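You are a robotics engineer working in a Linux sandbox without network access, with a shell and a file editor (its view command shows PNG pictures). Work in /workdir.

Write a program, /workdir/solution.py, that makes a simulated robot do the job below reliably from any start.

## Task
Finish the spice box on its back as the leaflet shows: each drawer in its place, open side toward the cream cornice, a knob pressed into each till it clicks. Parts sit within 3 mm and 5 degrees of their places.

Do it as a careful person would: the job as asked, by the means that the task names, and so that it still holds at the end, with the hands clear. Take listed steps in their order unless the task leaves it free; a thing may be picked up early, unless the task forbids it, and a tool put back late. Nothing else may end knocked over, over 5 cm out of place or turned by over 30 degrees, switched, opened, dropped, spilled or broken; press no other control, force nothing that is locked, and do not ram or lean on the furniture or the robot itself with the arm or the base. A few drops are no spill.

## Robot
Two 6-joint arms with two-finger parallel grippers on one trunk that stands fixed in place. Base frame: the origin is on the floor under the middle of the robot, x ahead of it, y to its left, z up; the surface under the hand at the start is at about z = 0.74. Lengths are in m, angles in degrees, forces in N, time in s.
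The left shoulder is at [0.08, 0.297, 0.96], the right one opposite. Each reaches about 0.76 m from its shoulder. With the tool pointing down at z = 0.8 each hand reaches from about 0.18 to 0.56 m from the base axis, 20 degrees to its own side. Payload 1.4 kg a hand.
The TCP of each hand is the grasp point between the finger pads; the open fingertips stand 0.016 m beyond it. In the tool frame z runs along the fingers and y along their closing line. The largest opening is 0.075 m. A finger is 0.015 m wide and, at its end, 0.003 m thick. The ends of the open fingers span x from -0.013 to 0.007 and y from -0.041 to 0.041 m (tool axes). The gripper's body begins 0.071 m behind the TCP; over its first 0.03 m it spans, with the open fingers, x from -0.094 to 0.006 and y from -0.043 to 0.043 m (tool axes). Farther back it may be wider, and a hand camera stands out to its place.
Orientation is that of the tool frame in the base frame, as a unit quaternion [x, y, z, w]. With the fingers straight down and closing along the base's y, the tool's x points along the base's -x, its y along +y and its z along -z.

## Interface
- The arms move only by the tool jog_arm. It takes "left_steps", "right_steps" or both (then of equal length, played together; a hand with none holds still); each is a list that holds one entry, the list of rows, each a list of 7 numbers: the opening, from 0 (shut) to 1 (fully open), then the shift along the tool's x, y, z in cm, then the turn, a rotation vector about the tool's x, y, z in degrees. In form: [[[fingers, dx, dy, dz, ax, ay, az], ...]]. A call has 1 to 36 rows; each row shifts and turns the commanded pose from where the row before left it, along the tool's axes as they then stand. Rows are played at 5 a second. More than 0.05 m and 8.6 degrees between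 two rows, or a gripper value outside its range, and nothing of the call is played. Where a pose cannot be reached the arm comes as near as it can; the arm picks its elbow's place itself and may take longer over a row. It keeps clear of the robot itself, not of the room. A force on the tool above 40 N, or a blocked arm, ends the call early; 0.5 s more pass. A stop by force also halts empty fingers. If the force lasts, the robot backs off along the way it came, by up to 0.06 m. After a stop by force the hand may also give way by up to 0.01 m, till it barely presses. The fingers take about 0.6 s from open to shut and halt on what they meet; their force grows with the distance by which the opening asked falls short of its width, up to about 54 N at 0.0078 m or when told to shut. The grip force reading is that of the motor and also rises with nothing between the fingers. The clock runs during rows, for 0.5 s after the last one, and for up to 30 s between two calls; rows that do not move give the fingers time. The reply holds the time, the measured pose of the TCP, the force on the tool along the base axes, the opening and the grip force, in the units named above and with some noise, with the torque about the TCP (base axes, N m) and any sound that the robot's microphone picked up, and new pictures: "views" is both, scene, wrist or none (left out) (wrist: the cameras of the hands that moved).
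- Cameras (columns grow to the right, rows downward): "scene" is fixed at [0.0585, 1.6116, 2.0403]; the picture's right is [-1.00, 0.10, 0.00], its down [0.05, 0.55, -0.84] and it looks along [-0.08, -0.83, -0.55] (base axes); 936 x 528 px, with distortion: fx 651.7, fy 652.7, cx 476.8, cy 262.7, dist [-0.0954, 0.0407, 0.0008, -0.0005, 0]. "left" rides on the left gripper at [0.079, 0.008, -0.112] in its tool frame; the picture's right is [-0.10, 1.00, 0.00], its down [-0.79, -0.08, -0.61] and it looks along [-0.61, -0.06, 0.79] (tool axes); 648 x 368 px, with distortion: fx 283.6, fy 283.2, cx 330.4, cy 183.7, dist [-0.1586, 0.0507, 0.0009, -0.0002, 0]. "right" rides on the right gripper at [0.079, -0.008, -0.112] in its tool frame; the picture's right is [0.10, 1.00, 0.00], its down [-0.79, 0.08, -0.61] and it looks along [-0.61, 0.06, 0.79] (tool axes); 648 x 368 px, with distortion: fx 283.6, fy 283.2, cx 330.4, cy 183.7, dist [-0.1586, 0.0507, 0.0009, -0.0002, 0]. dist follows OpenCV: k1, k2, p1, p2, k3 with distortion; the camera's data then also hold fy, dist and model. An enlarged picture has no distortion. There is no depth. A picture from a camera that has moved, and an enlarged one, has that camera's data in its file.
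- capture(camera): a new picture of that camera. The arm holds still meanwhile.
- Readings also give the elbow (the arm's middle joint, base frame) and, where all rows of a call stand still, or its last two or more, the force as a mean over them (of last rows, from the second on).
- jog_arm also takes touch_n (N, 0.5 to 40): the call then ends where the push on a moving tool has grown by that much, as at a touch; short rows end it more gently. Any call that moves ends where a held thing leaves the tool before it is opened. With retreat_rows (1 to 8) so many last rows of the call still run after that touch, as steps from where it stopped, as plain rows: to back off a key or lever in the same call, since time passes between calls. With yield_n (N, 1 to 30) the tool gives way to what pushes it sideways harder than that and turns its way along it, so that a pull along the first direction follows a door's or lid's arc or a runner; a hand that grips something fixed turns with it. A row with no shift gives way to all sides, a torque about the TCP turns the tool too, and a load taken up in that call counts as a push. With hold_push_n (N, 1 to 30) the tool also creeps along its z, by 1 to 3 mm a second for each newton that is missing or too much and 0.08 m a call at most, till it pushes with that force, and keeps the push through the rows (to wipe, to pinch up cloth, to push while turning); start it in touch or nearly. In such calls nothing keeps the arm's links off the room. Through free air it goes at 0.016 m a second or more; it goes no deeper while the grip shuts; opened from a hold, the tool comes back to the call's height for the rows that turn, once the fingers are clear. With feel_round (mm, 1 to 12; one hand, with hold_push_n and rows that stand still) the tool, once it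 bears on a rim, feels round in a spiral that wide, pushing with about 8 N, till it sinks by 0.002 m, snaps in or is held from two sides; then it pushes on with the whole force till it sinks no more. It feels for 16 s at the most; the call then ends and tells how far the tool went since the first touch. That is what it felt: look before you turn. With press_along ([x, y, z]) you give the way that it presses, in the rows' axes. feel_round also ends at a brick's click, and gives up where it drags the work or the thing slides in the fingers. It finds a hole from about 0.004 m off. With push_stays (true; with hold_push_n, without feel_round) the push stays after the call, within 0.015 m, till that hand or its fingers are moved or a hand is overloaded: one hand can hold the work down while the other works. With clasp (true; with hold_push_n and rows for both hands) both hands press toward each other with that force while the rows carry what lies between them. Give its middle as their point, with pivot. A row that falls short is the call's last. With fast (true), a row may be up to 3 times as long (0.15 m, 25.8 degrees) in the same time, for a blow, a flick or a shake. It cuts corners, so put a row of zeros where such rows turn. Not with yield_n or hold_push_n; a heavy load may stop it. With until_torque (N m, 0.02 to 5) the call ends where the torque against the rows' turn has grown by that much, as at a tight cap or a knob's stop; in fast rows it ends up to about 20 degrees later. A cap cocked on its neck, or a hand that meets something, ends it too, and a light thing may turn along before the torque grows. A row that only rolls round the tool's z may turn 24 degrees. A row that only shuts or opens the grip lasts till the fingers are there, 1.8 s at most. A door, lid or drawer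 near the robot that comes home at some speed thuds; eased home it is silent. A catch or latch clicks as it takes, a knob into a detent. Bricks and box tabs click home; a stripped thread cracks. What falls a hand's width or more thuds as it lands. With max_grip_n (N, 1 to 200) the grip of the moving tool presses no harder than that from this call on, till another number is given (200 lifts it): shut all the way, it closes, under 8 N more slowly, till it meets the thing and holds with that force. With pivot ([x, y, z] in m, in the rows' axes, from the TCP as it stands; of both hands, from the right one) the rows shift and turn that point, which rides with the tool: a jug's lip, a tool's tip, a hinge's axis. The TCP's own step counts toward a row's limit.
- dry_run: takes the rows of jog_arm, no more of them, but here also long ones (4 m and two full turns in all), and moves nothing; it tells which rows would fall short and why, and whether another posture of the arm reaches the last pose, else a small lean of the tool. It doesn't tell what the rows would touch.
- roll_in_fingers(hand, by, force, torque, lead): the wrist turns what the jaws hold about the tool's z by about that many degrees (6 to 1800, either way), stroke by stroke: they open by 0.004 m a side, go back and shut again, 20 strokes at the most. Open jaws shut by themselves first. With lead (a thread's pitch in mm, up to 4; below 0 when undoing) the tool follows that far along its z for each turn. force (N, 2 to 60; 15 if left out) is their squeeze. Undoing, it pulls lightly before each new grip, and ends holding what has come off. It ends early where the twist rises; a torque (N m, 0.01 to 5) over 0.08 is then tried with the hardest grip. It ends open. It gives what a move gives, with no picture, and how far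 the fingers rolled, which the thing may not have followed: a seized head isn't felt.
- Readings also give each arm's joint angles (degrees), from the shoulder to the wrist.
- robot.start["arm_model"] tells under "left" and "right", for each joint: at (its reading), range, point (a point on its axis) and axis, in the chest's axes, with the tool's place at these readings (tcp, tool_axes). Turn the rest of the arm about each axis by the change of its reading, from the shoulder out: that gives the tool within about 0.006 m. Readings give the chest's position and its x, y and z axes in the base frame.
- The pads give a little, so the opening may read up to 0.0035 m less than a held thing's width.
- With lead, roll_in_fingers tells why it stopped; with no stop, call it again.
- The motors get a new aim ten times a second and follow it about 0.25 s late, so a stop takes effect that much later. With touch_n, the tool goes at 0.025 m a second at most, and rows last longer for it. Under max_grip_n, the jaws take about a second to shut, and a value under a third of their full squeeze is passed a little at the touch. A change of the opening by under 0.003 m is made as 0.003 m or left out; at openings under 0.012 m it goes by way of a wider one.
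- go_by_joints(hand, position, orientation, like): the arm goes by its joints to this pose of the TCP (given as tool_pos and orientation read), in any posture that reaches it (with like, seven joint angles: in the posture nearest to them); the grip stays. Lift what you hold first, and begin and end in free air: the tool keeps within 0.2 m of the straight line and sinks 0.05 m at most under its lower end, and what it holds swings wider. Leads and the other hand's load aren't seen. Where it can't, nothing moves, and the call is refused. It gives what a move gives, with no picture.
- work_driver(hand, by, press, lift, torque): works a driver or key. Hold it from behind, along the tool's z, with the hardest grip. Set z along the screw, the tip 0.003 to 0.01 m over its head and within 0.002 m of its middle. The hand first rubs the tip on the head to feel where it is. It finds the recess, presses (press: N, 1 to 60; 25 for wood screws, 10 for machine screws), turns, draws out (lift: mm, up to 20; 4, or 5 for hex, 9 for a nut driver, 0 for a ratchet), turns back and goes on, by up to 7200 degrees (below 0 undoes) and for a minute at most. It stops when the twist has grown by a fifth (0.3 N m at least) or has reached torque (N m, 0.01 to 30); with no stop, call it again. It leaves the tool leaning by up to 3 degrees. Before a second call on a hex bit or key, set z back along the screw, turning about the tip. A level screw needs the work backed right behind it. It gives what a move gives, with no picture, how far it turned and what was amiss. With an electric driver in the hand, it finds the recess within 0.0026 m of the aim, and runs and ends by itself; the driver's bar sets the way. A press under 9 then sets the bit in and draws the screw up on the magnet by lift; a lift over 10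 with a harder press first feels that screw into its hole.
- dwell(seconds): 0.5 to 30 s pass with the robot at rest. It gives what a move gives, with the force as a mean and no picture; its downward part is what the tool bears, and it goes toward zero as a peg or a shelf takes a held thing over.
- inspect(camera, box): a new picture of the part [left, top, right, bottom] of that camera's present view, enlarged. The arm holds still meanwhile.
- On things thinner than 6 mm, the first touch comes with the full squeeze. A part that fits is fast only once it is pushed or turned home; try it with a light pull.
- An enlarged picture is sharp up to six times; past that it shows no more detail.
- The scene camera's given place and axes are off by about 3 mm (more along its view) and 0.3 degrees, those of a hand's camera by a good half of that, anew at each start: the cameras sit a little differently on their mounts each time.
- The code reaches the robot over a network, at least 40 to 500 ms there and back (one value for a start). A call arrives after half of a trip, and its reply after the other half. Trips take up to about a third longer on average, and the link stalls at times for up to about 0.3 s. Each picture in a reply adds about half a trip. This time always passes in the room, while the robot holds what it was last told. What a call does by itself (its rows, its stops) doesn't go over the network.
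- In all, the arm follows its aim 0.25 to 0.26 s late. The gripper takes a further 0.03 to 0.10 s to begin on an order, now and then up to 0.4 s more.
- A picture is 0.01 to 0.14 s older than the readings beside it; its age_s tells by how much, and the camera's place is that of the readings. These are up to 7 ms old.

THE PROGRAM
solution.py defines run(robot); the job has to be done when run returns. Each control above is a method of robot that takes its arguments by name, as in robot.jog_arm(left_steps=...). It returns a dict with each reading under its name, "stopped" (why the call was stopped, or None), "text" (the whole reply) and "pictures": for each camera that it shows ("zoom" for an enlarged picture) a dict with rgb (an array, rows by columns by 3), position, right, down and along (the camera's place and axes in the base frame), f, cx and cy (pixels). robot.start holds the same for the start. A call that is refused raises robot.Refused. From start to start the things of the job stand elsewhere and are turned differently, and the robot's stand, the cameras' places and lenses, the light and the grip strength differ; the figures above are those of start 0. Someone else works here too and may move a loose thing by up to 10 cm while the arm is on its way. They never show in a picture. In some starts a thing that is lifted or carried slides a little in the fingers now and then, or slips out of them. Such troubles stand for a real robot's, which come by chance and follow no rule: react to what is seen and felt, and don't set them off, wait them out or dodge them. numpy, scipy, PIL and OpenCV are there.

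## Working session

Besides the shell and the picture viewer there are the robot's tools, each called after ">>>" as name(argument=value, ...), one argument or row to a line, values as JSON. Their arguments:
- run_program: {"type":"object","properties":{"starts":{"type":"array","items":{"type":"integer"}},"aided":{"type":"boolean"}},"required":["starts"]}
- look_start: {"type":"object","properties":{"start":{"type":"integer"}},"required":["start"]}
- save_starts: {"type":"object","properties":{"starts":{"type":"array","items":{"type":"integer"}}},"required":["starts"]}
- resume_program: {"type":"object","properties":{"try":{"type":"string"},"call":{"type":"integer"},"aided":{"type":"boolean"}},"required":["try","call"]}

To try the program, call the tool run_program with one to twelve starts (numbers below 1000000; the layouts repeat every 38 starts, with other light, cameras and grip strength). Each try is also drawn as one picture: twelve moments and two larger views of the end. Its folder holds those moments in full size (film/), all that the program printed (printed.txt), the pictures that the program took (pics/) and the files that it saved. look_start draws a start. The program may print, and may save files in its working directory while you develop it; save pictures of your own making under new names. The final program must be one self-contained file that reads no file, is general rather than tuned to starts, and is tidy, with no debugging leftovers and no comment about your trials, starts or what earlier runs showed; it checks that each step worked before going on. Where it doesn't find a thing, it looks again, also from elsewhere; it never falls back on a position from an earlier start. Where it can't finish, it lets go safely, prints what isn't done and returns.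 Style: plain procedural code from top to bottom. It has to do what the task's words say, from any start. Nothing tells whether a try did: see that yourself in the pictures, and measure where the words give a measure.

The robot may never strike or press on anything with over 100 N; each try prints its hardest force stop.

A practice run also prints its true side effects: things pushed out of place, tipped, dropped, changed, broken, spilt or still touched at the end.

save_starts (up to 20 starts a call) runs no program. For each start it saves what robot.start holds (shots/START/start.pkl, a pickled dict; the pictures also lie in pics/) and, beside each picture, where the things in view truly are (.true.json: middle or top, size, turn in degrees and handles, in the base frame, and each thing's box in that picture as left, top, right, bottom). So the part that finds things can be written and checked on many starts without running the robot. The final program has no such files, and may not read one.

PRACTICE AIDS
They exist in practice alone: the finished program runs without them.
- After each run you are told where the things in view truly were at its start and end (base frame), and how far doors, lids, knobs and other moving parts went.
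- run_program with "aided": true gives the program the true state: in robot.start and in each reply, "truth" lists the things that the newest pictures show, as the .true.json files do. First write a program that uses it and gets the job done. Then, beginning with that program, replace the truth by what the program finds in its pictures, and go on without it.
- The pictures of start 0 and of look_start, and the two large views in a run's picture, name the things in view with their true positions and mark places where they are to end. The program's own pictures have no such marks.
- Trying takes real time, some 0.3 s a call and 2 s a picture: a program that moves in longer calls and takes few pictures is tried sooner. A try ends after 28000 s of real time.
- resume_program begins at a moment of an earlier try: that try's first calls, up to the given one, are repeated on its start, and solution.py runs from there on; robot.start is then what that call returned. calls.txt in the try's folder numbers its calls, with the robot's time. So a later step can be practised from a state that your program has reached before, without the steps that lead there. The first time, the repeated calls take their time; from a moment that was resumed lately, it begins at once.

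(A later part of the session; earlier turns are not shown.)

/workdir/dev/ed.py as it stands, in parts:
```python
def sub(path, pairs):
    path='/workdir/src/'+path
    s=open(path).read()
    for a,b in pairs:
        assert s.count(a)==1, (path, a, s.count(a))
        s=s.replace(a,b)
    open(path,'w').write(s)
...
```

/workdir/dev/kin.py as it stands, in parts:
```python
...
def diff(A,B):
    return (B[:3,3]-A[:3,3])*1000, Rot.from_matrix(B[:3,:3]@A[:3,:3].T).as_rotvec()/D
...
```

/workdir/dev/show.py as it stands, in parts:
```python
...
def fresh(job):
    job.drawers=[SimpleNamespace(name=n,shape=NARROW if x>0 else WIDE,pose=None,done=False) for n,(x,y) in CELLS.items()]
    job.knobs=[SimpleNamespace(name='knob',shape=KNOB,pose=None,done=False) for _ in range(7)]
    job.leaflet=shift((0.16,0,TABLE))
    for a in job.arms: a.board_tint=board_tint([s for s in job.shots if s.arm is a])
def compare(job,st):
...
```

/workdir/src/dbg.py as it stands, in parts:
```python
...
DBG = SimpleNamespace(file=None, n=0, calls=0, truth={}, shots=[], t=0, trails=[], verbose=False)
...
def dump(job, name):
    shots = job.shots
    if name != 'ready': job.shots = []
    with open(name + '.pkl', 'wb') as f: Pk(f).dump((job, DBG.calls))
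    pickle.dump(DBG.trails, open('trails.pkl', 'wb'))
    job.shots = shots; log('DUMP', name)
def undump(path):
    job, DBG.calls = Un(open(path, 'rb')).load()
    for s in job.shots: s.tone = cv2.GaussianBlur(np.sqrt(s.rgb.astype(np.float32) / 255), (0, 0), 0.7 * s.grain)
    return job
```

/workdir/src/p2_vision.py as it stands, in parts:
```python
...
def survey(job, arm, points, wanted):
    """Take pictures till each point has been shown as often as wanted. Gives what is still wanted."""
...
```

```bash
cd /workdir; cat src/p5_work.py; cat src/p6_run.py src/dbg.py
```

```text
# ---------------------------------------------------------------- looking for things

def table_points(centre=None, radius=1.0):
    """Points over the table and the box at which a loose thing may lie."""
    points = lattice((*AREA[0] + 0.02, BOARD + 0.01), (*AREA[1] - 0.03, BOARD + 0.01), 0.02)
    points = points[(abs(points[:, 0] - 0.01) > 0.1) | (abs(points[:, 1]) > 0.135)]
    points = np.vstack([points, lattice((-0.05, -0.1, 0.01), (0.05, 0.1, 0.01), 0.02)])
    return points if centre is None else points[length(points[:, :2] - centre[:2]) < radius]


def look_over(job, points):
    """Fresh pictures of some points, from both arms as need be."""
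    first, wanted = len(job.shots), np.full(len(points), 2)
    arms = sorted(job.arms, key=lambda arm: length(points.mean(0) - arm.root[:3, 3]))
    for arm in arms:
        mine = (arm is arms[1]) | (length(points - arm.root[:3, 3]) < length(points - arms[1].root[:3, 3]) + 0.1)
        if (wanted[mine] > 0).mean() > 0.05 if mine.any() else False:
            use(job, arm)
            wanted[mine] = survey(job, arm, points[mine], wanted[mine])
    return job.shots[first:]


def lose(job, thing, near=None):
    log("  LOST", thing.name)  #dbg
    thing.last_seen, thing.pose = middle(thing) if near is None else near, None
    map_room(job)


def surroundings(thing, margin):
    points = carried(thing.pose, np.vstack(thing.shape.solids))
    return corners(np.array([points.min(0) - margin, points.max(0) + margin]))


def fit_near(shape, frame, shot, level=True):
    """The better of a shape's fits in one picture: from a pose, and from where the edges draw that pose."""
    key = keyed(frame[:3, 3], [shot])[0] if shape is KNOB and level else shot
    matches = []
    for start in (frame, slid(shape, frame, key, 9 * MM, level)):
        if shape is KNOB:
            matches.append(fit_knob(start, [shot], [key], 6, (3, 3, 1.5) if level else 2))
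        else:
            start = fit(shape.front, start, [shot], loose(5, 4), (12, 8)).pose
            matches.append(fit_drawer(shape, start, [shot], 3, 2))
    return matches[int(matches[1].share > matches[0].share + 0.05)]


def see_again(job, arm, thing, margin=10 * MM):
    """Measure a loose thing in an enlarged picture. Gives the picture, or None if the thing is not there."""
    shot = photograph(job, arm, surroundings(thing, margin))
    match = fit_near(thing.shape, thing.pose, shot)
    if thing.shape is KNOB and match.share < 0.7:
        match = max(match, knob_at(thing.pose[:3, 3], [shot], margin + 6 * MM), key=lambda match: match.share)
    log("  see", thing.name, f"zoom {shot.zoom:.1f} hits {match.hits} share {match.share:.2f}", untwist(inverse(thing.pose) @ match.pose) / np.r_[[DEG] * 3, [MM] * 3], match.pose[:3, 3] / MM)  #dbg
    if match.share < (0.58 if thing.shape is KNOB else 0.45) or match.hits < 25:
        lose(job, thing)
        return None
    thing.pose = match.pose
    return shot


def look_closer(job, thing, margin):
    """Measure a loose thing from a place that shows it whole. Tells whether it is there."""
    points, options = surroundings(thing, 3 * MM), []
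    points = points[points[:, 2] > middle(thing)[2]]
    for arm in job.arms:
        postures = viewpoints(job, arm, middle(thing), 0.16, 0.34)
        eyes = camera_at(arm, postures)[:, None, :3, 3]
        shown = (sighted_from(arm, postures, points) & unblocked(job, points, eyes, thing)).mean(1)
        gain = 3 * shown + unit(eyes[:, 0] - middle(thing))[:, 2] - 2 * length(eyes[:, 0] - middle(thing))
        options += [(gain.max() + 0.4 * (arm is job.active), arm, postures[gain.argmax()])] if len(gain) else []
    if not options:
        lose(job, thing)
        return False
    _, arm, posture = max(options, key=lambda option: option[0])
    use(job, arm)
    travel(job, arm, posture)
    return see_again(job, arm, thing, margin) is not None


def search(job, thing):
    """Look for a lost thing: around where it was, then all over the table; follow up hunches on the way."""
    near = [] if thing.last_seen is None else [table_points(thing.last_seen, 0.15)]
    for points in [None] * (not near) + near + [table_points()]:
        if points is not None and len(points):
            job.surveyed = False
            map_room(job)
            shots = look_over(job, points)
            job.surveyed = True
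            if shots:
                (find_knobs if thing.shape is KNOB else find_drawers)(job, shots)
        for hunch in job.hunches[:8 * (thing.shape is KNOB)]:
            if thing.pose is None and is_new(job, hunch):
                job.hunches, thing.pose = [other for other in job.hunches if other is not hunch], hunch
                map_room(job)
                if look_closer(job, thing, 14 * MM):
                    found, thing.pose = thing.pose, None
                    thing.pose = found if is_new(job, found) else None
        map_room(job)
        if thing.pose is not None:
            return True
    thing.last_seen = None
    return False


def study_sides(job, drawer):
    """Look at a drawer from more sides till it is plain which one is open."""
    for _ in range(5):
        if side_known(drawer):
            return True
        grids, options = side_points(drawer)[:, ::12, ::9].reshape(len(drawer.votes), -1, 3), []
        normals = (drawer.pose @ drawer.shape.sides)[:, :3, 0]
        for arm in job.arms:
            postures = viewpoints(job, arm, middle(drawer), 0.15, 0.33, 20 * MM)
            cameras = camera_at(arm, postures)
            eyes, gain = cameras[:, None, :3, 3], 0
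            for grid, normal, vote in zip(grids, normals, drawer.votes):
                shown = in_view(arm.lens, pixels(arm.lens, carried(inverse(cameras), grid)))
                facing = np.clip(unit(eyes[:, 0] - grid.mean(0)) @ normal / 0.55, 0, 1)
                gain = gain + (shown & unblocked(job, grid, eyes, drawer)).all(1) * facing ** 2 * min(np.exp(vote), 1)
            gain = gain * job.random.uniform(0.85, 1, len(gain)) * (1 if arm is job.active else 0.7)
            options += [(gain.max(), arm, postures[gain.argmax()])] if len(gain) else []
        _, arm, posture = max(options, key=lambda option: option[0])
        use(job, arm)
        travel(job, arm, posture)
        shot = see_again(job, arm, drawer)
        if shot is None:
            return False
        judge_sides(job, drawer, [shot])
        log("  sides", drawer.name, drawer.votes)  #dbg
    return drawer.votes[0] - drawer.votes[1:].max() > 0.5


# ---------------------------------------------------------------- taking and setting down

def over(job, arm, tool, least, room=12 * MM):
    """A posture straight above a pose, high enough for the hand and its load to travel to."""
    tools = shift((least + np.arange(0, 90, 8) * MM)[:, None] * UP) @ tool
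    joints, slack = joints_for(arm, tools)
    reachable = max(np.cumprod(slack > 0.5 * DEG).sum(), 1)
    free = headroom(job.heights[2], tools[:reachable], moving_points(arm)) > room
    return joints[free.argmax() if free.any() else reachable - 1]


def glide(job, arm, goal, pace=0.25, **options):
    """Move the tool along a straight line."""
    start = tool_now(arm)
    motion = untwist(inverse(start) @ goal)
    shares = np.linspace(0, 1, int(length(motion[3:]) / (20 * MM)) + 2)[1:]
    return follow(job, arm, joints_for(arm, start @ twist(shares[:, None] * motion))[0], pace, **options)


def rise(job, arm, least):
    glide(job, arm, tool_at(arm, over(job, arm, tool_now(arm), least)))


def set_fingers(job, arm, opening, **options):
    play(job, arm, arm.joints, grip=opening / FULL_OPENING, still=3, **options)


def holds(arm, grasp):
    return -5 * MM < arm.opening - grasp.width < (3 * MM if grasp.square else 13 * MM)


def take(job, arm, thing, grasp):
    """Pick a thing up. Gives the hold: the thing, the grasp and the thing's seat in the tool's frame; or None."""
    arm.grip = 1.0
    travel(job, arm, over(job, arm, thing.pose @ grasp.pose, 35 * MM))
    planned = thing.pose
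    if see_again(job, arm, thing) is None:
        return None
    if thing.shape is KNOB:
        thing.pose = spun_like(thing.pose, planned)
    change = untwist(inverse(planned) @ thing.pose)
    if length(change[3:]) > 5 * MM or length(change[:3]) > 8 * DEG:
        return None
    tool = thing.pose @ grasp.pose
    arm.grip = grasp.opening / FULL_OPENING
    above = shift(22 * MM * UP) @ tool
    arrived = (glide(job, arm, above) and settle(job, arm, above, PAD, 2 * MM, 2 * DEG, tries=4) is not None
               and glide(job, arm, shift(MM * UP) @ tool, 0.15) and settle(job, arm, tool, PAD, MM, 1.5 * DEG, tries=6))
    if arrived:
        set_fingers(job, arm, 0)
    log("  take", arrived, arm.opening / MM, untwist(inverse(tool) @ tool_now(arm)) / np.r_[[DEG] * 3, [MM] * 3])  #dbg
    if not arrived or not holds(arm, grasp):
        thing.failed.append((arm, tool))
        set_fingers(job, arm, grasp.opening)
        rise(job, arm, 35 * MM)
        return None
    seat = inverse(tool_now(arm)) @ thing.pose
    seat[1, 3] *= not grasp.square
    arm.halted, arm.load, thing.pose = middle(thing), carried(seat, thing.shape.skin), None
    map_room(job)
    rise(job, arm, 35 * MM)
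    return SimpleNamespace(thing=thing, grasp=grasp, seat=seat)


def spun_like(frame, other):
    """A knob's frame, spun about its axis to agree with another frame."""
    relative = inverse(frame) @ other
    return frame @ turn("z", np.arctan2(relative[1, 0] - relative[0, 1], relative[0, 0] + relative[1, 1]))


def let_go(job, arm, opening):
    set_fingers(job, arm, opening)
    arm.load = np.zeros((0, 3))


def see_held(job, arm, hold, also=()):
    """Measure anew how a thing sits in the fingers. Gives the picture, or None where that does not tell."""
    shape = hold.thing.shape
    points = carried(tool_now(arm) @ hold.seat, np.vstack(shape.solids))
    shot = photograph(job, arm, np.vstack([corners(np.array([points.min(0), points.max(0)]) + [[-6 * MM], [6 * MM]]), *also]))
    matches = []
    for pivot in (0, 8, -8, 18, -18, 32, -32):
        start = shot.tool @ shift(PAD) @ turn("y", pivot * DEG) @ shift(-PAD) @ hold.seat
        match = fit_near(shape, start, shot, False)
        askew = untwist(inverse(shot.tool) @ match.pose @ inverse(hold.seat))
        matches.append((match.share - length(askew[[0, 2]]) * (shape is not KNOB) - 0.1 * abs(askew[1]), match))
        if matches[-1][0] > 0.68:
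            break
    merit, match = max(matches, key=lambda match: match[0])
    log("  held", hold.thing.name, f"zoom {shot.zoom:.1f} hits {match.hits} share {match.share:.2f} of {len(matches)}", untwist(inverse(shot.tool @ hold.seat) @ match.pose) / np.r_[[DEG] * 3, [MM] * 3])  #dbg
    if merit < 0.45 or match.hits < 20:
        return None
    seat = inverse(shot.tool) @ match.pose
    hold.seat = spun_like(seat, hold.seat) if shape is KNOB else seat
    arm.load = carried(hold.seat, shape.skin)
    return shot


def set_down(job, arm, hold, target):
    """Stand or lay a held thing on the board."""
    thing, grasp = hold.thing, hold.grasp
    travel(job, arm, over(job, arm, target @ inverse(hold.seat), 25 * MM))
    if holds(arm, grasp) and grasp.square:
        see_held(job, arm, hold)
    if not holds(arm, grasp):
        return False
    tool, centre = target @ inverse(hold.seat), hold.seat[:3, 3]
    tool = shift((BOARD - carried(tool, arm.load)[:, 2].min()) * UP) @ tool
    glide(job, arm, shift(5 * MM * UP) @ tool)
    settle(job, arm, shift(4 * MM * UP) @ tool, centre, 2.5 * MM, 1.5 * DEG, tries=3)
    dip(job, arm, centre, carried(tool, centre)[2] - MM)
    thing.pose = tool_now(arm) @ hold.seat
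    let_go(job, arm, grasp.opening)
    map_room(job)
    rise(job, arm, 35 * MM)
    set_fingers(job, arm, FULL_OPENING)
    see_again(job, arm, thing, 20 * MM)
    return True


def put_away(job, arm, hold):
    """Empty the hand after a mishap: set down what it still holds, or note where it lost it."""
    rise(job, arm, 25 * MM)
    if arm.opening > 4 * MM:
        hold.grasp = SimpleNamespace(**{**vars(hold.grasp), "width": arm.opening})
        places, costs = resting_places(job, hold.thing)
        costs = costs + strain(job, arm, places @ inverse(hold.seat), hold.grasp.opening, 40 * MM)
        costs = np.minimum(costs, 50 - np.minimum(joints_for(arm, places @ inverse(hold.seat))[1], 0.2))
        if set_down(job, arm, hold, places[costs.argmin()]):
            return
    let_go(job, arm, FULL_OPENING)
    lose(job, hold.thing, arm.halted)
    rise(job, arm, 70 * MM)


def nudge(job, thing):
    """Push a thing that no grasp can take. Tells whether a way to do so was found."""
    if not look_closer(job, thing, 14 * MM):
        return True
    push = plan_nudge(job, thing)
    if push is None:
        return False
    arm, (start, end) = push
    log("NUDGE", thing.name, arm.name, carried(start, FINGERTIP) / MM, carried(end, FINGERTIP) / MM, start[:3, 2])  #dbg
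    use(job, arm)
    set_fingers(job, arm, 0)
    travel(job, arm, over(job, arm, start, 25 * MM))
    glide(job, arm, shift(2 * MM * UP) @ start)
    if settle(job, arm, start, FINGERTIP, 2 * MM, 3 * DEG, tries=4):
        glide(job, arm, end, 0.15)
        thing.pose = shift(0.8 * (end - start)[:3, 3]) @ thing.pose
    rise(job, arm, 35 * MM)
    set_fingers(job, arm, FULL_OPENING)
    map_room(job)
    look_closer(job, thing, 25 * MM)
    return True


def shoulder_step(arm, joints, tip, height):
    """The posture in which the shoulder alone has brought a point of the tool to a height."""
    step = np.eye(6)[1]
    now, then = carried(tool_at(arm, np.array([joints, joints + step * DEG])), tip)[:, 2]
    return joints + step * DEG * (height - now) / (then - now)


def dip(job, arm, tip, height):
    """Lower a point of the tool by the shoulder alone, whose arc no other joint's sticking can bend."""
    aim = arm.aim.copy()
    aim[1] = shoulder_step(arm, arm.joints, tip, height)[1] + trail(arm, arm.joints, 1)[1]
    return play(job, arm, aim, pace=0.08)


def poise(job, arm, entry, tip, gap, within, lean, tries):
    """Settle a little above a pose, on the shoulder's arc through it."""
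    above = tool_at(arm, shoulder_step(arm, joints_for(arm, entry)[0], tip, carried(entry, tip)[2] + gap))
    if (length(carried(above, tip) - carried(tool_now(arm), tip)) > 7 * MM
            or length(untwist(inverse(above) @ tool_now(arm))[:3]) > 2 * lean):
        glide(job, arm, shift(2 * MM * UP) @ above)
    return settle(job, arm, entry, tip, within, lean, gap, tries)


# ---------------------------------------------------------------- the drawers

def box_seen(job, arm):
    """Look at the box past the hand's load. Gives the shift from true places to those that the arm goes by."""
    shot = photograph(job, arm)
    for offset in np.eye(3)[:len(arm.load)] * 3 * MM:
        paint(shot.free, shot, carried(shot.tool, np.vstack([arm.load + offset, arm.load - offset])), 0)
    return camera_at(arm, shot.joints, shot.way) @ shot.seat @ inverse(shot.pose) if anchor(shot, 80) else np.eye(4)
< truncated lines 324-333 >
..."""
    drawer, grasp, tried = hold.thing, hold.grasp, np.zeros(4)
    ways = np.array([(1, 1, 0), (1, -1, 0), (-1, 1, 0), (-1, -1, 0)])
    toes = drawer.shape.block[1] * ways + DRAWER_FOOT
    travel(job, arm, over(job, arm, shift(-DRAWER_FOOT) @ cell_pose(drawer) @ inverse(hold.seat), 14 * MM, 6 * MM))
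    for _ in range(4):
        if not holds(arm, grasp):
            return False
        drift = box_seen(job, arm)
        see_held(job, arm, hold)
        cell, hand = drift @ cell_pose(drawer), inverse(hold.seat)
        entries = cell @ np.array([leaning(toe, way, -3, 0, 6) for toe, way in zip(toes, ways)]) @ hand
        costs = strain(job, arm, entries, grasp.opening, 8 * MM) + tried + job.random.uniform(0, 0.1, 4)
        if np.isinf(costs.min()) or not -19 * MM < carried(hand, PAD)[2] < -MM:
            return False
        best = costs.argmin()
        toe, way, tip = toes[best], ways[best], carried(hold.seat, toes[best])
        tried[best] += 0.5
        glide(job, arm, shift(10 * MM * UP) @ entries[best])
        poise(job, arm, entries[best], tip, 6 * MM, 1.6 * MM, 1.2 * DEG, 4)
        if not holds(arm, grasp):
            return False
        dip(job, arm, tip, cell[2, 3] - 7 * MM)
        push = bearing(arm, tip, 1.7 * way - UP)
        if play(job, arm, arm.aim + push, pace=0.1, still=2):
            for height in (-8, -18):
                glide(job, arm, cell @ leaning(toe, way, 0, height, 0) @ hand, 0.1, push=push)
        depth = -carried(inverse(cell) @ tool_now(arm) @ hold.seat, toes)[:, 2].max()
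        log("  entered", way, depth / MM, (carried(inverse(cell) @ tool_now(arm), tip) - toe) / MM, arm.force)  #dbg
        if depth > 8 * MM and holds(arm, grasp):
            glide(job, arm, shift(max(-carried(hand, FINGERTIP)[2] - 14 * MM, 0) * UP) @ drift @ target @ hand, 0.15,
                  push=0 * push)
            log("  lowered", untwist(inverse(drift @ target) @ tool_now(arm) @ hold.seat) / np.r_[[DEG] * 3, [MM] * 3], arm.force)  #dbg
            if (inverse(cell) @ tool_now(arm) @ hold.seat)[2, 3] < 42 * MM:
                let_go(job, arm, grasp.width + 8 * MM)
                drawer.pose = cell_pose(drawer)
                map_room(job)
                rise(job, arm, 35 * MM)
                return True
        play(job, arm, arm.joints)
        glide(job, arm, shift(86 * MM * UP) @ cell @ hand)
    return False


def press(job, arm, thing, top, forces):
    """Press on a point of a thing with the shut fingers, harder and harder till something snaps."""
    tools = shift(top) @ pointing(*lattice((0, 0), (345, 32), 8).T) @ shift(-FINGERTIP)
    map_room(job, without=thing)
    costs = [strain(job, other, shift(3 * MM * UP) @ tools, 0, 15 * MM) + 0.7 * length(tools[:, :2, 2])
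             + 0.3 * (other is not arm) for other in job.arms]
    map_room(job)
    choice, best = np.unravel_index(np.argmin(costs), np.shape(costs))
    arm, tool = job.arms[choice], tools[best]
    snaps = arm.snaps
    if np.isfinite(np.min(costs)):
        use(job, arm)
        set_fingers(job, arm, 0)
        travel(job, arm, over(job, arm, tool, 15 * MM, 6 * MM))
        tool = box_seen(job, arm) @ tool
        poise(job, arm, tool, FINGERTIP, 7 * MM, 1.3 * MM, 3 * DEG, 4)
        dip(job, arm, FINGERTIP, carried(tool, FINGERTIP)[2] - 2 * MM)
        touch = arm.aim
        for force in forces:
            ok = arm.snaps == snaps and play(job, arm, touch + bearing(arm, FINGERTIP, -force * UP), pace=0.12, still=3)
            if ok: log("  press", force, (carried(tool_now(arm), FINGERTIP) - carried(tool, FINGERTIP)) / MM, arm.force)  #dbg
            if not ok:
                break
        play(job, arm, touch, pace=0.25)
        rise(job, arm, 30 * MM)
    return arm, arm.snaps > snaps


def height_in_cell(job, arm, drawer):
    """How far a drawer stands out of its cell; None where the picture does not show it there."""
    set_fingers(job, arm, FULL_OPENING)
    cell = box_seen(job, arm) @ cell_pose(drawer)
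    shot = photograph(job, arm, carried(cell, corners(drawer.shape.plate * (1.2, 1.2, -3))))
    outline = np.vstack([dotted(rectangle(*drawer.shape.plate, 0), 3 * MM), HOLE])
    matches = [fit(lambda eye: outline, shift(height * MM * UP) @ cell, [shot], loose(0.5, (0.5, 0.5, 2)), (4, 3, 2))
               for height in range(0, 46, 3)]
    match = max(matches, key=lambda match: match.hits - 300 * match.pose[2, 3])
    unlike = length(plate_tint(drawer.shape, match.pose, [shot]) - TINTS[drawer.name])
    log("  in cell", f"share {match.share:.2f} {match.hits} unlike {unlike:.2f}", (inverse(cell) @ match.pose)[:3, 3] / MM)  #dbg
    return (inverse(cell) @ match.pose)[2, 3] if match.share > 0.4 else None


def seat_drawer(job, arm, drawer):
    """See that a drawer has slid home, and push it there if it sticks."""
    for _ in range(4):
        height = height_in_cell(job, arm, drawer)
        if height is None:
            lose(job, drawer)
            return False
        if height < 2 * MM:
            drawer.pose = cell_pose(drawer)
            map_room(job)
            return True
        drawer.pose = shift(height * UP) @ cell_pose(drawer)
        arm, _ = press(job, arm, drawer, drawer.pose[:3, 3] - (12 * MM, 0, 0), (5, 9))
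    return False


# ---------------------------------------------------------------- the knobs

def insert_knob(job, arm, hold, target):
    """Set a held knob's peg into a drawer's hole and let it go. The pictures tell least along the view."""
    grasp, mouth = hold.grasp, shift(-PEG_END - KNOB_SEAT * UP) @ target
    low = 48 * MM - (mouth @ inverse(hold.seat) @ arm.mount)[2, 3]
    for along, across in ((0, 0), (1.8, 0), (-1.8, 0), (0, 0), (3, 0.8), (-3, -0.8), (0, 1.5), (0, -1.5)):
        if across == 0 == along:
            travel(job, arm, over(job, arm, mouth @ inverse(hold.seat), max(low, 10 * MM), 6 * MM))
            hole = box_seen(job, arm) @ shift(target[:3, 3] * (1, 1, 0))
        for _ in range(2):
            if not holds(arm, grasp):
                return False
            shot = see_held(job, arm, hold, [carried(hole, HOLE[:, :3] * 2)])
            if shot is not None and shot.pose[2, 3] > 25 * MM:
                match = fit(lambda eye: HOLE, hole, [shot], loose(0.1, (0.25, 0.25, 0.12)), (7, 4, 2, 2))
                log("  hole", match.share, (match.pose - hole)[:3, 3] / MM)  #dbg
                hole = match.pose if match.share > 0.55 else hole
            view = unit((hole - tool_now(arm) @ arm.mount)[:3, 3] * (1, 1, 0))
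            aim = hole[:3, 3] - target[:3, 3] * (1, 1, 0) + (along * view + across * np.cross(UP, view)) * MM
            entry, tip = shift(aim) @ mouth @ inverse(hold.seat), carried(hold.seat, PEG_END)
            if np.isinf(strain(job, arm, entry[None], 27 * MM, 6 * MM)[0]):
                return False
            poise(job, arm, entry, tip, 4 * MM, 0.7 * MM, 2 * DEG, 4)
        dip(job, arm, tip, hole[2, 3] - 9 * MM)
        touch = arm.aim
        play(job, arm, touch + bearing(arm, tip, -2.5 * UP), pace=0.15, still=2)
        depth = hole[2, 3] - carried(tool_now(arm), tip)[2]
        log("  peg", (along, across), (carried(tool_now(arm), tip) - hole[:3, 3]) / MM, arm.force)  #dbg
        if depth > 5.5 * MM and holds(arm, grasp):
            play(job, arm, arm.joints, pace=0.25)
            let_go(job, arm, min(grasp.opening, 31 * MM))
            hold.thing.pose = target
            map_room(job)
            rise(job, arm, 25 * MM)
            return True
        play(job, arm, arm.joints, pace=0.25)
        glide(job, arm, shift(9 * MM * UP) @ entry)
    return False


def stands_in_hole(job, arm, knob, seat):
    set_fingers(job, arm, FULL_OPENING)
    knob.pose = seat
    if see_again(job, arm, knob) is None:
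        return False
    miss = knob.pose[:3, 3] - seat[:3, 3]
    if knob.pose[2, 2] < 0.95 or length(miss[:2]) > 6 * MM or miss[2] > 7 * MM:
        map_room(job)
        return False
    knob.pose = seat
    return True


def seat_knob(job, arm, knob, seat, snaps):
    """Press a knob that stands in its hole till it has snapped in."""
    for _ in range(4):
        if not stands_in_hole(job, arm, knob, seat):
            return False
        if sum(other.snaps for other in job.arms) > snaps:
            return True
        arm = press(job, arm, knob, seat[:3, 3] + 8 * MM * UP, (16, 22, 28))[0]
    return False


# ---------------------------------------------------------------- the job

def place(job, thing):
    """Bring one thing to its place, by as many moves as it takes."""
    for _ in range(10):
        if thing.pose is None and not search(job, thing):
            return False
        if thing.shape is not KNOB and not study_sides(job, thing):
            continue
        move = plan_move(job, thing)
        if move is None:
            if nudge(job, thing):
                continue
            return False
        arm, grasp = move.hold
        log("MOVE", thing.name, arm.name, f"cost {move.cost:.2f}", "to", move.drawer and move.drawer.name, thing.pose[:3, 3] / MM, move.target[:3, 3] / MM, "tilt", np.arccos(-0.9999 * (thing.pose @ grasp.pose)[2, 2]) // DEG, np.arccos(-0.9999 * (move.target @ grasp.pose)[2, 2]) // DEG, grasp.square, DBG.t)  #dbg
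        use(job, arm)
        hold, snaps = take(job, arm, thing, grasp), sum(other.snaps for other in job.arms)
        if hold is None:
            continue
        step = set_down if move.drawer is None else insert_knob if thing.shape is KNOB else insert_drawer
        if not step(job, arm, hold, move.target):
            put_away(job, arm, hold)
        elif step is insert_drawer and seat_drawer(job, arm, thing):
            return True
        elif step is insert_knob and seat_knob(job, arm, thing, move.target, snaps):
            move.drawer.knob = thing
            return True
    return False


def get_ready(robot):
    """Find the box, learn both arms' errors and find the loose things. Gives None if the box is not seen."""
    def thing(name, shape):
        return SimpleNamespace(name=name, shape=shape, pose=None, last_seen=None, done=False, knob=None, failed=[])

    job = SimpleNamespace(robot=robot, arms=[new_arm(name, robot.start) for name in SHOULDERS], shots=[],
                          drawers=[thing(name, NARROW if x > 0 else WIDE) for name, (x, _) in CELLS.items()],
                          knobs=[thing("knob", KNOB) for _ in CELLS], leaflet=shift((0.16, 0, TABLE)),
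                          surveyed=False, hunches=[], random=np.random.default_rng(0))
    for arm in job.arms:
        arm.lens = develop(arm, robot.start["pictures"][arm.name])
        regain_aim(job, arm)
    map_room(job)
    job.active, points = job.arms[1], table_points()
    wanted = np.full(len(points), 2)
    for arm, other in (job.arms, job.arms[::-1]):
        use(job, arm)
        if not meet_box(job, arm):
            return None
        if not other.sights:
            other.root = arm.root @ shift(other.shoulder - arm.shoulder)
        map_room(job)
        study_box(job, arm, 9)
        shots = [shot for shot in job.shots if shot.arm is arm]
        arm.board_tint = board_tint(shots)
        wanted -= sighted_from(arm, np.array([shot.joints for shot in shots]), points).sum(0)
        mine = (points[:, 1] * arm.shoulder[1] > 0) | bool(other.sights)
        wanted[mine] = survey(job, arm, points[mine], wanted[mine])
    find_leaflet(job, job.shots)
    find_drawers(job, job.shots)
    find_knobs(job, job.shots)
    job.surveyed = True
    map_room(job)
    return job


def do_all(job, things):
    """Place some things, the farthest first; come back to those that fail."""
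    for _ in range(3):
        left = [thing for thing in things if not thing.done]
        while left:
            left.sort(key=lambda thing: np.inf if thing.pose is None else -thing.pose[0, 3] * (thing.shape is KNOB))
            thing = left.pop(0)
            thing.done = place(job, thing)
            log("RESULT", thing.name, thing.done, DBG.t)  #dbg
            dump(job, f"d{DBG.calls}")  #dbg


def run(robot):
    robot = Counted(robot)  #dbg
    job = get_ready(robot)
    if job is None:
        print("Nothing is done: the spice box was not found.")
        return
    dump(job, "ready")  #dbg
    do_all(job, job.drawers)
    do_all(job, job.knobs[:sum(drawer.done for drawer in job.drawers)])
    park(job, job.active)
    for drawer in job.drawers:
        if not drawer.done or drawer.knob is None:
            print(f"Not done: the {drawer.name} drawer", "has no knob." if drawer.done else "is not in its place.")
    import resource; print(DBG.calls, DBG.t, resource.getrusage(0).ru_maxrss // 1000, "MB", round(time.process_time()), "s cpu")  #dbg
import pickle, os, time
np.set_printoptions(precision=2, suppress=True, linewidth=200)
DBG = SimpleNamespace(file=None, n=0, calls=0, truth={}, shots=[], t=0, trails=[], verbose=False)
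def log(*a):
    if DBG.file is None: DBG.file = open('log.txt', 'w')
    print(f'[{DBG.calls}]', *a, file=DBG.file, flush=True)
def trace(job, arm, reply):
    DBG.t = reply['time']
    tail = [l for l in reply['text'].split('\n') if not l.startswith(('time', 'left_', 'right_', 'chest', 'left joints allow', 'right joints allow'))]
    if reply['stopped'] or any(tail): log('   !', arm.name, reply['stopped'], ' | '.join(tail)[:400])
class Counted:
    def __init__(s, r): s.r = r; s.Refused = r.Refused; s.start = r.start
    def __getattr__(s, k):
        def f(**a):
            DBG.calls += 1
            out = getattr(s.r, k)(**a)
            if out.get('truth'): DBG.truth = out['truth']
            return out
        return f
def keep(job, shot):
    d = {k: v for k, v in vars(shot).items() if k not in ('arm', 'tone')}
    d.update(hand=shot.arm.name, truth=DBG.truth, call=DBG.calls, opening=shot.arm.opening)
    d['rgb'] = cv2.imencode('.png', d['rgb'])[1]; d['free'] = cv2.imencode('.png', d['free'])[1]
    shot.id = DBG.calls
    os.makedirs('s', exist_ok=True); pickle.dump(d, open(f's/{DBG.calls:04d}.pkl', 'wb'))
class Pk(pickle.Pickler):
    def persistent_id(s, o):
        for n in ('NARROW', 'WIDE', 'KNOB'):
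            if o is globals().get(n): return n
        if isinstance(o, Counted): return 'robot'
        if isinstance(o, np.ndarray) and o.ndim == 3 and o.dtype == np.float32 and o.size > 500000: return 'tone'
class Un(pickle.Unpickler):
    def persistent_load(s, n): return globals().get(n) if n.isupper() else None
def dump(job, name):
    shots = job.shots
    if name != 'ready': job.shots = []
    with open(name + '.pkl', 'wb') as f: Pk(f).dump((job, DBG.calls))
    pickle.dump(DBG.trails, open('trails.pkl', 'wb'))
    job.shots = shots; log('DUMP', name)
def undump(path):
    job, DBG.calls = Un(open(path, 'rb')).load()
    for s in job.shots: s.tone = cv2.GaussianBlur(np.sqrt(s.rgb.astype(np.float32) / 255), (0, 0), 0.7 * s.grain)
    return job
```

```bash
cd /workdir; sed -n 318,338p src/p5_work.py; cat dev/tplan.py; cat dev/ed.py; cat b.sh build.py; ls runs dev
```

```text
def box_seen(job, arm):
    """Look at the box past the hand's load. Gives the shift from true places to those that the arm goes by."""
    shot = photograph(job, arm)
    for offset in np.eye(3)[:len(arm.load)] * 3 * MM:
        paint(shot.free, shot, carried(shot.tool, np.vstack([arm.load + offset, arm.load - offset])), 0)
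    return camera_at(arm, shot.joints, shot.way) @ shot.seat @ inverse(shot.pose) if anchor(shot, 80) else np.eye(4)


def leaning(toe, way, aside, height, tilt):
    """A drawer's pose over its cell, leaning toward a lower corner that stands aside from the cell's; mm and degrees."""
    lean = twist(np.r_[np.cross(UP, way) * tilt * DEG, 0, 0, 0])
    return shift(toe * (1, 1, 0) + (aside * way + height * UP) * MM) @ lean @ shift(-toe)


def insert_drawer(job, arm, hold, target):
    """Dip one corner of a held drawer into its cell, push it into the cell's corner, right it and lower it."""
    drawer, grasp, tried = hold.thing, hold.grasp, np.zeros(4)
    ways = np.array([(1, 1, 0), (1, -1, 0), (-1, 1, 0), (-1, -1, 0)])
    toes = drawer.shape.block[1] * ways + DRAWER_FOOT
    travel(job, arm, over(job, arm, shift(-DRAWER_FOOT) @ cell_pose(drawer) @ inverse(hold.seat), 14 * MM, 6 * MM))
    for _ in range(4):
from show import *
DBG.file=sys.stdout
def world(st,rng):
    th,b=truth(st); start=pickle.load(open(f'/workdir/shots/{st}/start.pkl','rb'))
    job=SimpleNamespace(arms=[new_arm(n,start) for n in SHOULDERS],surveyed=True,random=np.random.default_rng(0),leaflet=shift((0.225,0.05,TABLE)),knobs=[],drawers=[])
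    for a in job.arms: a.root=shift(a.shoulder-b+(0,0,-0.003)); a.errors[3]=rng.normal()*2.5*DEG
    for n,(x,y) in CELLS.items():
        t=[t for t in th if n in t['name']][0]; F=shift(t['centre'])@turn('z',(t['yaw']+90)*DEG)
        if t['tilt']>45: F=F@turn('y',np.pi/2*np.sign(F[1,0]*t['centre'][1]))
        else: F=shift(t['centre'])@turn('x',-np.sign(t['centre'][1])*t['tilt']*DEG)@turn('z',(t['yaw']+90)*DEG)
        job.drawers.append(SimpleNamespace(name=n,shape=NARROW if x>0 else WIDE,pose=F@shift((0,0,.035)),done=False,failed=[],knob=None))
    for t in th:
        if 'knob' in t['name']:
            F=shift(t['centre'])@turn('z',(t['yaw']+rng.choice([147,213])+180)*DEG)@turn('y',-t['tilt']*DEG)@shift((0,0,.009))
            if t['tilt']==76: F[2,3]=floor_under(F[:3,3])+0.0108
            job.knobs.append(SimpleNamespace(name='k',shape=KNOB,pose=F,done=False,failed=[]))
    return job,b
def tilt_of(T): return np.arccos(-T[2,2])/DEG
if __name__=='__main__':
  for st in map(int,sys.argv[1:]):
    job,b=world(st,np.random.default_rng(st)); line=f'{st} {b[0]:.3f} {b[1]:.3f}'; t0=time.time()
    for th in job.drawers+sorted(job.knobs,key=lambda k:-k.pose[0,3]):
        line+=' '+th.name[:2]+':'
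        for _ in range(7):
            m=plan_move(job,th)
            if m is None:
                p=plan_nudge(job,th)
                if p is None: line+=f'NONE{(th.pose[:2,3]/MM).round()}'; break
                d=(p[1][1]-p[1][0])[:3,3]*0.8; line+=f'N{p[0].name[0]}{(th.pose[:2,3]/MM).round()}{(d[:2]/MM).round()}'
                th.pose=lying_knob(th.pose[:3,3]+d,job.random.uniform(0,6.3)) if th.shape is KNOB else shift(d)@th.pose; map_room(job); continue
            line+=m.hold[0].name[0]+('' if m.hold[1].square else '~'); th.pose=m.target
            if m.drawer: line+=f'{m.cost:.1f}/{tilt_of(m.target@m.hold[1].pose):.0f}'; break
        if th.shape is not KNOB: th.pose=cell_pose(th); th.done=True
        elif m and m.drawer: m.drawer.knob=th
    print(line,f'{time.time()-t0:.0f}s',flush=True)
def sub(path, pairs):
    path='/workdir/src/'+path
    s=open(path).read()
    for a,b in pairs:
        assert s.count(a)==1, (path, a, s.count(a))
        s=s.replace(a,b)
    open(path,'w').write(s)
def func(path, name, text):
    """replace a top-level function"""
    import re
    path='/workdir/src/'+path
    s=open(path).read()
    a=s.index('\ndef '+name+'(')+1
    m=re.search(r'\n\n\n(?=\S)', s[a:])
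    b=a+m.start() if m else len(s.rstrip())
    s=s[:a]+text.strip('\n')+s[b:] if text.strip() else s[:a]+s[b+3:]
    open(path,'w').write(s)
cd /workdir; python3 build.py p2_vision p3_things p4_plan p5_work ${1:-t_run}
import sys,re
parts=sys.argv[1:]; final='final' in parts
src=''.join(open(f'/workdir/src/{p}.py').read() for p in ['p1_base']+([] if final else ['dbg'])+[p for p in parts if p!='final'])
if final: src=''.join(l for l in src.splitlines(True) if not l.rstrip().endswith('#dbg'))
open('/workdir/solution.py','w').write(src); compile(src,'solution.py','exec'); print(len(src.splitlines()),'lines')
dev:
__pycache__
ba0.pkl
ba0.py
ba1.pkl
ba1.py
ba2.pkl
ba2.py
ba3.py
dimk.py
dimk2.py
dims.py
ed.py
err0.pkl
err0.py
err1.py
err2.py
err3.py
fing0.py
g0.py
grip0.py
kin.py
kin0.py
plan.py
rnd.py
show.py
steps.py
steps2.py
t0.py
t1.py
t2.py
t3.py
t4.py
t5.py
tfar.py
tk1.py
tn2.py
tnone.py
tplan.py
trl.py
v1.py
v2.py
v3.py
vis0.py

runs:
003_start1
004_start1
005_start1
005_start19
005_start8
006_start2
007_start2
008_start0
008_start13
008_start5
009_start1
010_start1
011_start1
012_start1
013_start1
014_start1
015_start1
016_start1
017_start1
018_start1
019_start1
020_start1
021_start1
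022_start1
```

View /workdir/start0/pics/000_scene.png

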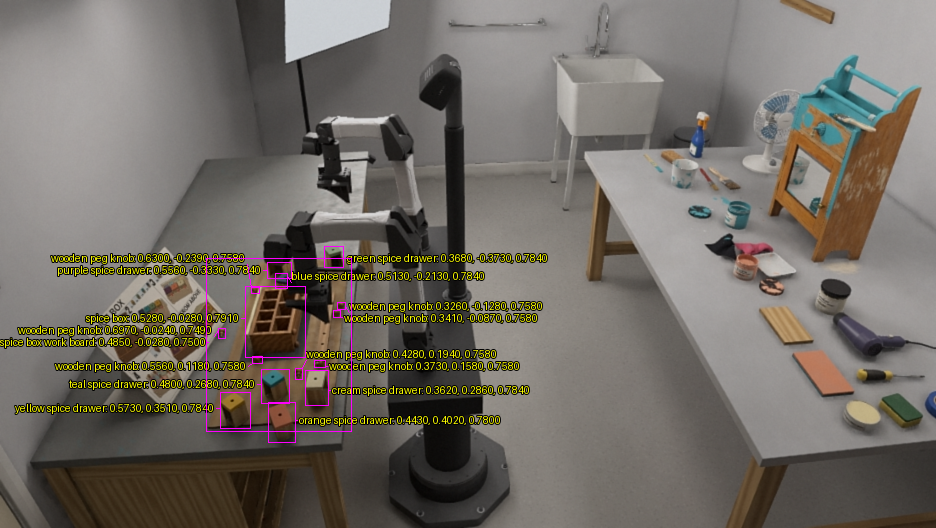

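```bash
cd /workdir; cat dev/show.py dev/t2.py dev/v1.py; ls runs/008_start0 runs/021_start1 | head -60
```

```text
import sys; sys.path.insert(0,'/workdir')
from solution import *
def tile(ims,cols,path='/workdir/v/a.png',scale=1):
    ims=[cv2.resize(i,None,fx=scale,fy=scale,interpolation=cv2.INTER_AREA) if scale!=1 else i for i in ims]
    h=max(i.shape[0] for i in ims); w=max(i.shape[1] for i in ims); G=np.zeros((-(-len(ims)//cols)*h,cols*w,3),np.uint8)
    for k,i in enumerate(ims): G[k//cols*h:k//cols*h+i.shape[0],k%cols*w:k%cols*w+i.shape[1]]=i
    cv2.imwrite(path,G[...,::-1])
def load_shot(run,n):
    d=pickle.load(open(f'{run}/s/{n:04d}.pkl','rb')); s=SimpleNamespace(**d); s.rgb=cv2.imdecode(s.rgb,-1); s.free=cv2.imdecode(s.free,-1)
    s.tone=cv2.GaussianBlur(np.sqrt(s.rgb.astype(np.float32)/255),(0,0),0.7*s.grain); s.id=n; return s
def label(im,t):
    im=im.copy(); cv2.putText(im,str(t),(4,14),0,0.5,(255,255,0),1); return im
def dots(im,uv,c=(0,255,255)):
    for u in uv: cv2.circle(im,tuple(np.round(u).astype(int).tolist()),1,c,-1)
    return im
import glob,json
def truth(start):
    th={}
    for f in glob.glob(f'/workdir/shots/{start%38}/pics/*.true.json'):
        for t in json.load(open(f))['things']: th[(t['name'],tuple(t['centre']))]=t
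    b=np.array([t for t in th.values() if t['name']=='spice box'][0]['centre'])-[0.013,0,-0.034]
    return [dict(t,centre=np.array(t['centre'])-b) for t in th.values()],b
def fresh(job):
    job.drawers=[SimpleNamespace(name=n,shape=NARROW if x>0 else WIDE,pose=None,done=False) for n,(x,y) in CELLS.items()]
    job.knobs=[SimpleNamespace(name='knob',shape=KNOB,pose=None,done=False) for _ in range(7)]
    job.leaflet=shift((0.16,0,TABLE))
    for a in job.arms: a.board_tint=board_tint([s for s in job.shots if s.arm is a])
def compare(job,st):
    th,b=truth(st)
    for d in job.drawers:
        t=[t for t in th if d.name in t['name']][0]
        if d.pose is None: print(d.name,'LOST'); continue
        e=(middle(d)-t['centre'])/MM; dy=(np.arctan2(d.pose[1,0],d.pose[0,0])/DEG-t['yaw']-90+180)%360-180
        print(f" {d.name}:{length(e):.1f} {dy:.0f}",d.votes,'' if side_known(d) else '?',f"t{t['tilt']}" if t['tilt'] else '',end='')
    print()
    for k in job.knobs:
        if k.pose is None: print(' LOST',end=''); continue
        c=carried(k.pose,np.array([0,0,-.009])); t=min([t for t in th if 'knob' in t['name']],key=lambda t:length(t['centre']-c))
        print((c-t['centre'])/MM,f"{(np.arctan2(k.pose[1,2],k.pose[0,2])/DEG-t['yaw'])%360:.0f} {np.arccos(k.pose[2,2])/DEG:.0f};",end='')
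    print()
from show import *
DBG.file=sys.stdout
for run in sys.argv[1:]:
    st=int(run.split('start')[1]); job=undump(f'../runs/{run}/survey.pkl'); fresh(job); print([a.board_tint for a in job.arms]); t=[time.time()]
    for f in (find_drawers,find_knobs,find_leaflet): f(job,job.shots); t.append(time.time())
    print(np.diff(t)); compare(job,st)
from show import *
run=sys.argv[1]; ids=[int(a) for a in sys.argv[2:]]
tile([label(load_shot(run,n).rgb,n) for n in ids],2 if len(ids)<7 else 3)
runs/008_start0:
calls.txt
film
film.png
log.txt
pics
printed.txt
s
solution.py
survey.pkl

runs/021_start1:
blue.pkl
calls.txt
cream.pkl
drawers.pkl
film
film.png
green.pkl
log.txt
orange.pkl
pics
printed.txt
purple.pkl
ready.pkl
s
solution.py
teal.pkl
trails.pkl
yellow.pkl
```

```bash
cd /workdir/dev; cat > t2.py <<'EOF'
from show import *
import os
DBG.file=open('/dev/null','w') if os.environ.get('Q') else sys.stdout
for run in sys.argv[1:]:
    st=int(run.split('start')[1]); p=f'../runs/{run}/survey.pkl'; job=undump(p if os.path.exists(p) else f'../runs/{run}/ready.pkl'); fresh(job); job.surveyed=False; job.hunches=[]
    for t in job.drawers: t.knob=None
    t=[time.time()]
    for f in (find_drawers,find_knobs,find_leaflet): f(job,job.shots); t.append(time.time())
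    print(run,np.diff(t),len(job.shots),'hunches',len(job.hunches)); compare(job,st)
EOF
cd ..; bash b.sh p6_run; cd dev; (Q=1 python3 t2.py 008_start0 008_start13 > /tmp/a1 2>&1 &  Q=1 python3 t2.py 008_start5 021_start1 > /tmp/a2 2>&1; wait); cat /tmp/a1 /tmp/a2
```

```text
1985 lines
008_start0 [13.2   6.23  1.37] 36 hunches 1
 blue:0.5 -1 [ 1.17 -0.67  0.    0.  ]   teal:0.9 -0 [ 0.28 -1.28 -1.66 -1.01]   green:0.3 -0 [ 1.02 -0.37  0.   -1.34]   yellow:1.1 0 [ 0.   -0.37 -1.8  -0.27] ?  purple:0.7 -0 [0.38 0.  ] ?  orange:1.4 -2 [ 0.   -1.06] ? t11 cream:1.1 0 [0.64 0.  ] ? 
[-0.21  0.44 -0.14] 213 77;[0.47 0.13 0.09] 146 75;[-0.13 -0.1  -0.07] 147 75;[0.55 0.77 0.16] 81 74;[-0.45  0.35 -0.36] 214 75;[-0.38  0.24 -0.34] 214 76; LOST
008_start13 [13.62  7.42  1.34] 36 hunches 3
 blue:0.9 -0 [ 0.29 -1.1  -0.35  0.  ] ?  teal:0.4 0 [ 0.   -0.28  0.   -0.16] ?  green:1.9 -6 [ 1.08 -1.88 -0.27  0.  ]  t17 yellow:0.5 -0 [ 2.2  -1.45 -0.89 -0.92]   purple:0.7 0 [ 0.11 -0.26] ?  orange:0.4 1 [ 0.65 -0.67]   cream:1.1 173 [0.72 0.  ] ? t90
[-0.18 -0.22 -0.24] 214 76;[239.05  16.26  -0.22] 218 76;[ 0.62  0.38 -0.56] 148 76;[-0.31 -0.12 -0.6 ] 212 75;[-0.48 -0.33 -0.27] 215 75; LOST LOST
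008_start5 [13.43  7.8   1.27] 36 hunches 3
 blue:0.2 -0 [ 0.6   0.   -0.46  0.  ] ?  teal:0.7 -1 [ 0.   -2.17 -1.02  0.  ] ?  green:0.6 -0 [ 1.34  0.    0.   -2.03]   yellow:1.7 -131 [ 0.    0.   -0.59 -2.78] ? t90 purple:0.3 -0 [0.36 0.  ] ?  orange:1.3 -1 [1.98 0.  ]   cream:0.4 -1 [ 0.41 -1.02]  
[ 0.28 -0.11 -0.35] 213 76;[-0.56 -0.07 -0.78] 147 75;[ 0.14 -0.63 -0.25] 147 75;[-0.25 -0.11 -0.18] 214 75;[ 0.58  0.04 -1.1 ] 214 76;[ 0.21 -0.13 -0.59] 147 77; LOST
021_start1 [13.16  8.04  1.24] 32 hunches 2
 blue:1.1 -0 [ 0.34  0.   -1.   -2.81] ?  teal:0.9 -89 [ 0.    0.   -1.18  0.  ] ?  green:0.7 -0 [ 1.82 -0.47  0.   -1.18]   yellow:0.8 1 [ 0.    0.   -1.28 -0.79] ?  purple:1.4 -0 [ 0.   -1.89] ?  orange:0.8 -1 [1.37 0.  ]   cream:1.6 0 [ 0.   -0.74] ? 
[ 0.07  0.26 -0.49] 147 75;[-0.41 -0.4  -0.15] 147 78;[-0.5   0.49 -0.08] 213 77;[-0.61 -0.41  0.11] 213 77;[ 0.23 -0.29 -0.14] 212 72;[-0.64  0.28 -0.1 ] 212 78; LOST
```

```bash
cd /workdir/dev; python3 - <<'EOF'
from ed import *
sub('p5_work.py',[("""    first, wanted = len(job.shots), np.full(len(points), 2)
""","""    job.shots, wanted = [], np.full(len(points), 2)
"""),("    return job.shots[first:]\n","    return job.shots\n")])
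sub('p6_run.py',[("""    dump(job, "ready")  #dbg
""","""    dump(job, "ready")  #dbg
    job.shots = []  #dbg
""")])
EOF
cd ..; bash b.sh p6_run; nohup bash -c 'while true; do echo $(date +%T) $(free -m | sed -n 2p) $(ps -eo rss,pcpu,comm --sort=-rss | head -9 | tail -8 | awk "{printf \"%d/%s \", \$1/1000, \$2}"); sleep 60; done' > /tmp/mem.log 2>&1 &
sleep 1; cat /tmp/mem.log
```

```text
1986 lines
18:00:21 Mem: 3984 340 3372 13 492 3644 15/0.5 13/0.2 4/0.0 3/0.0 3/0.0 3/0.0 3/0.0 3/0.0
```

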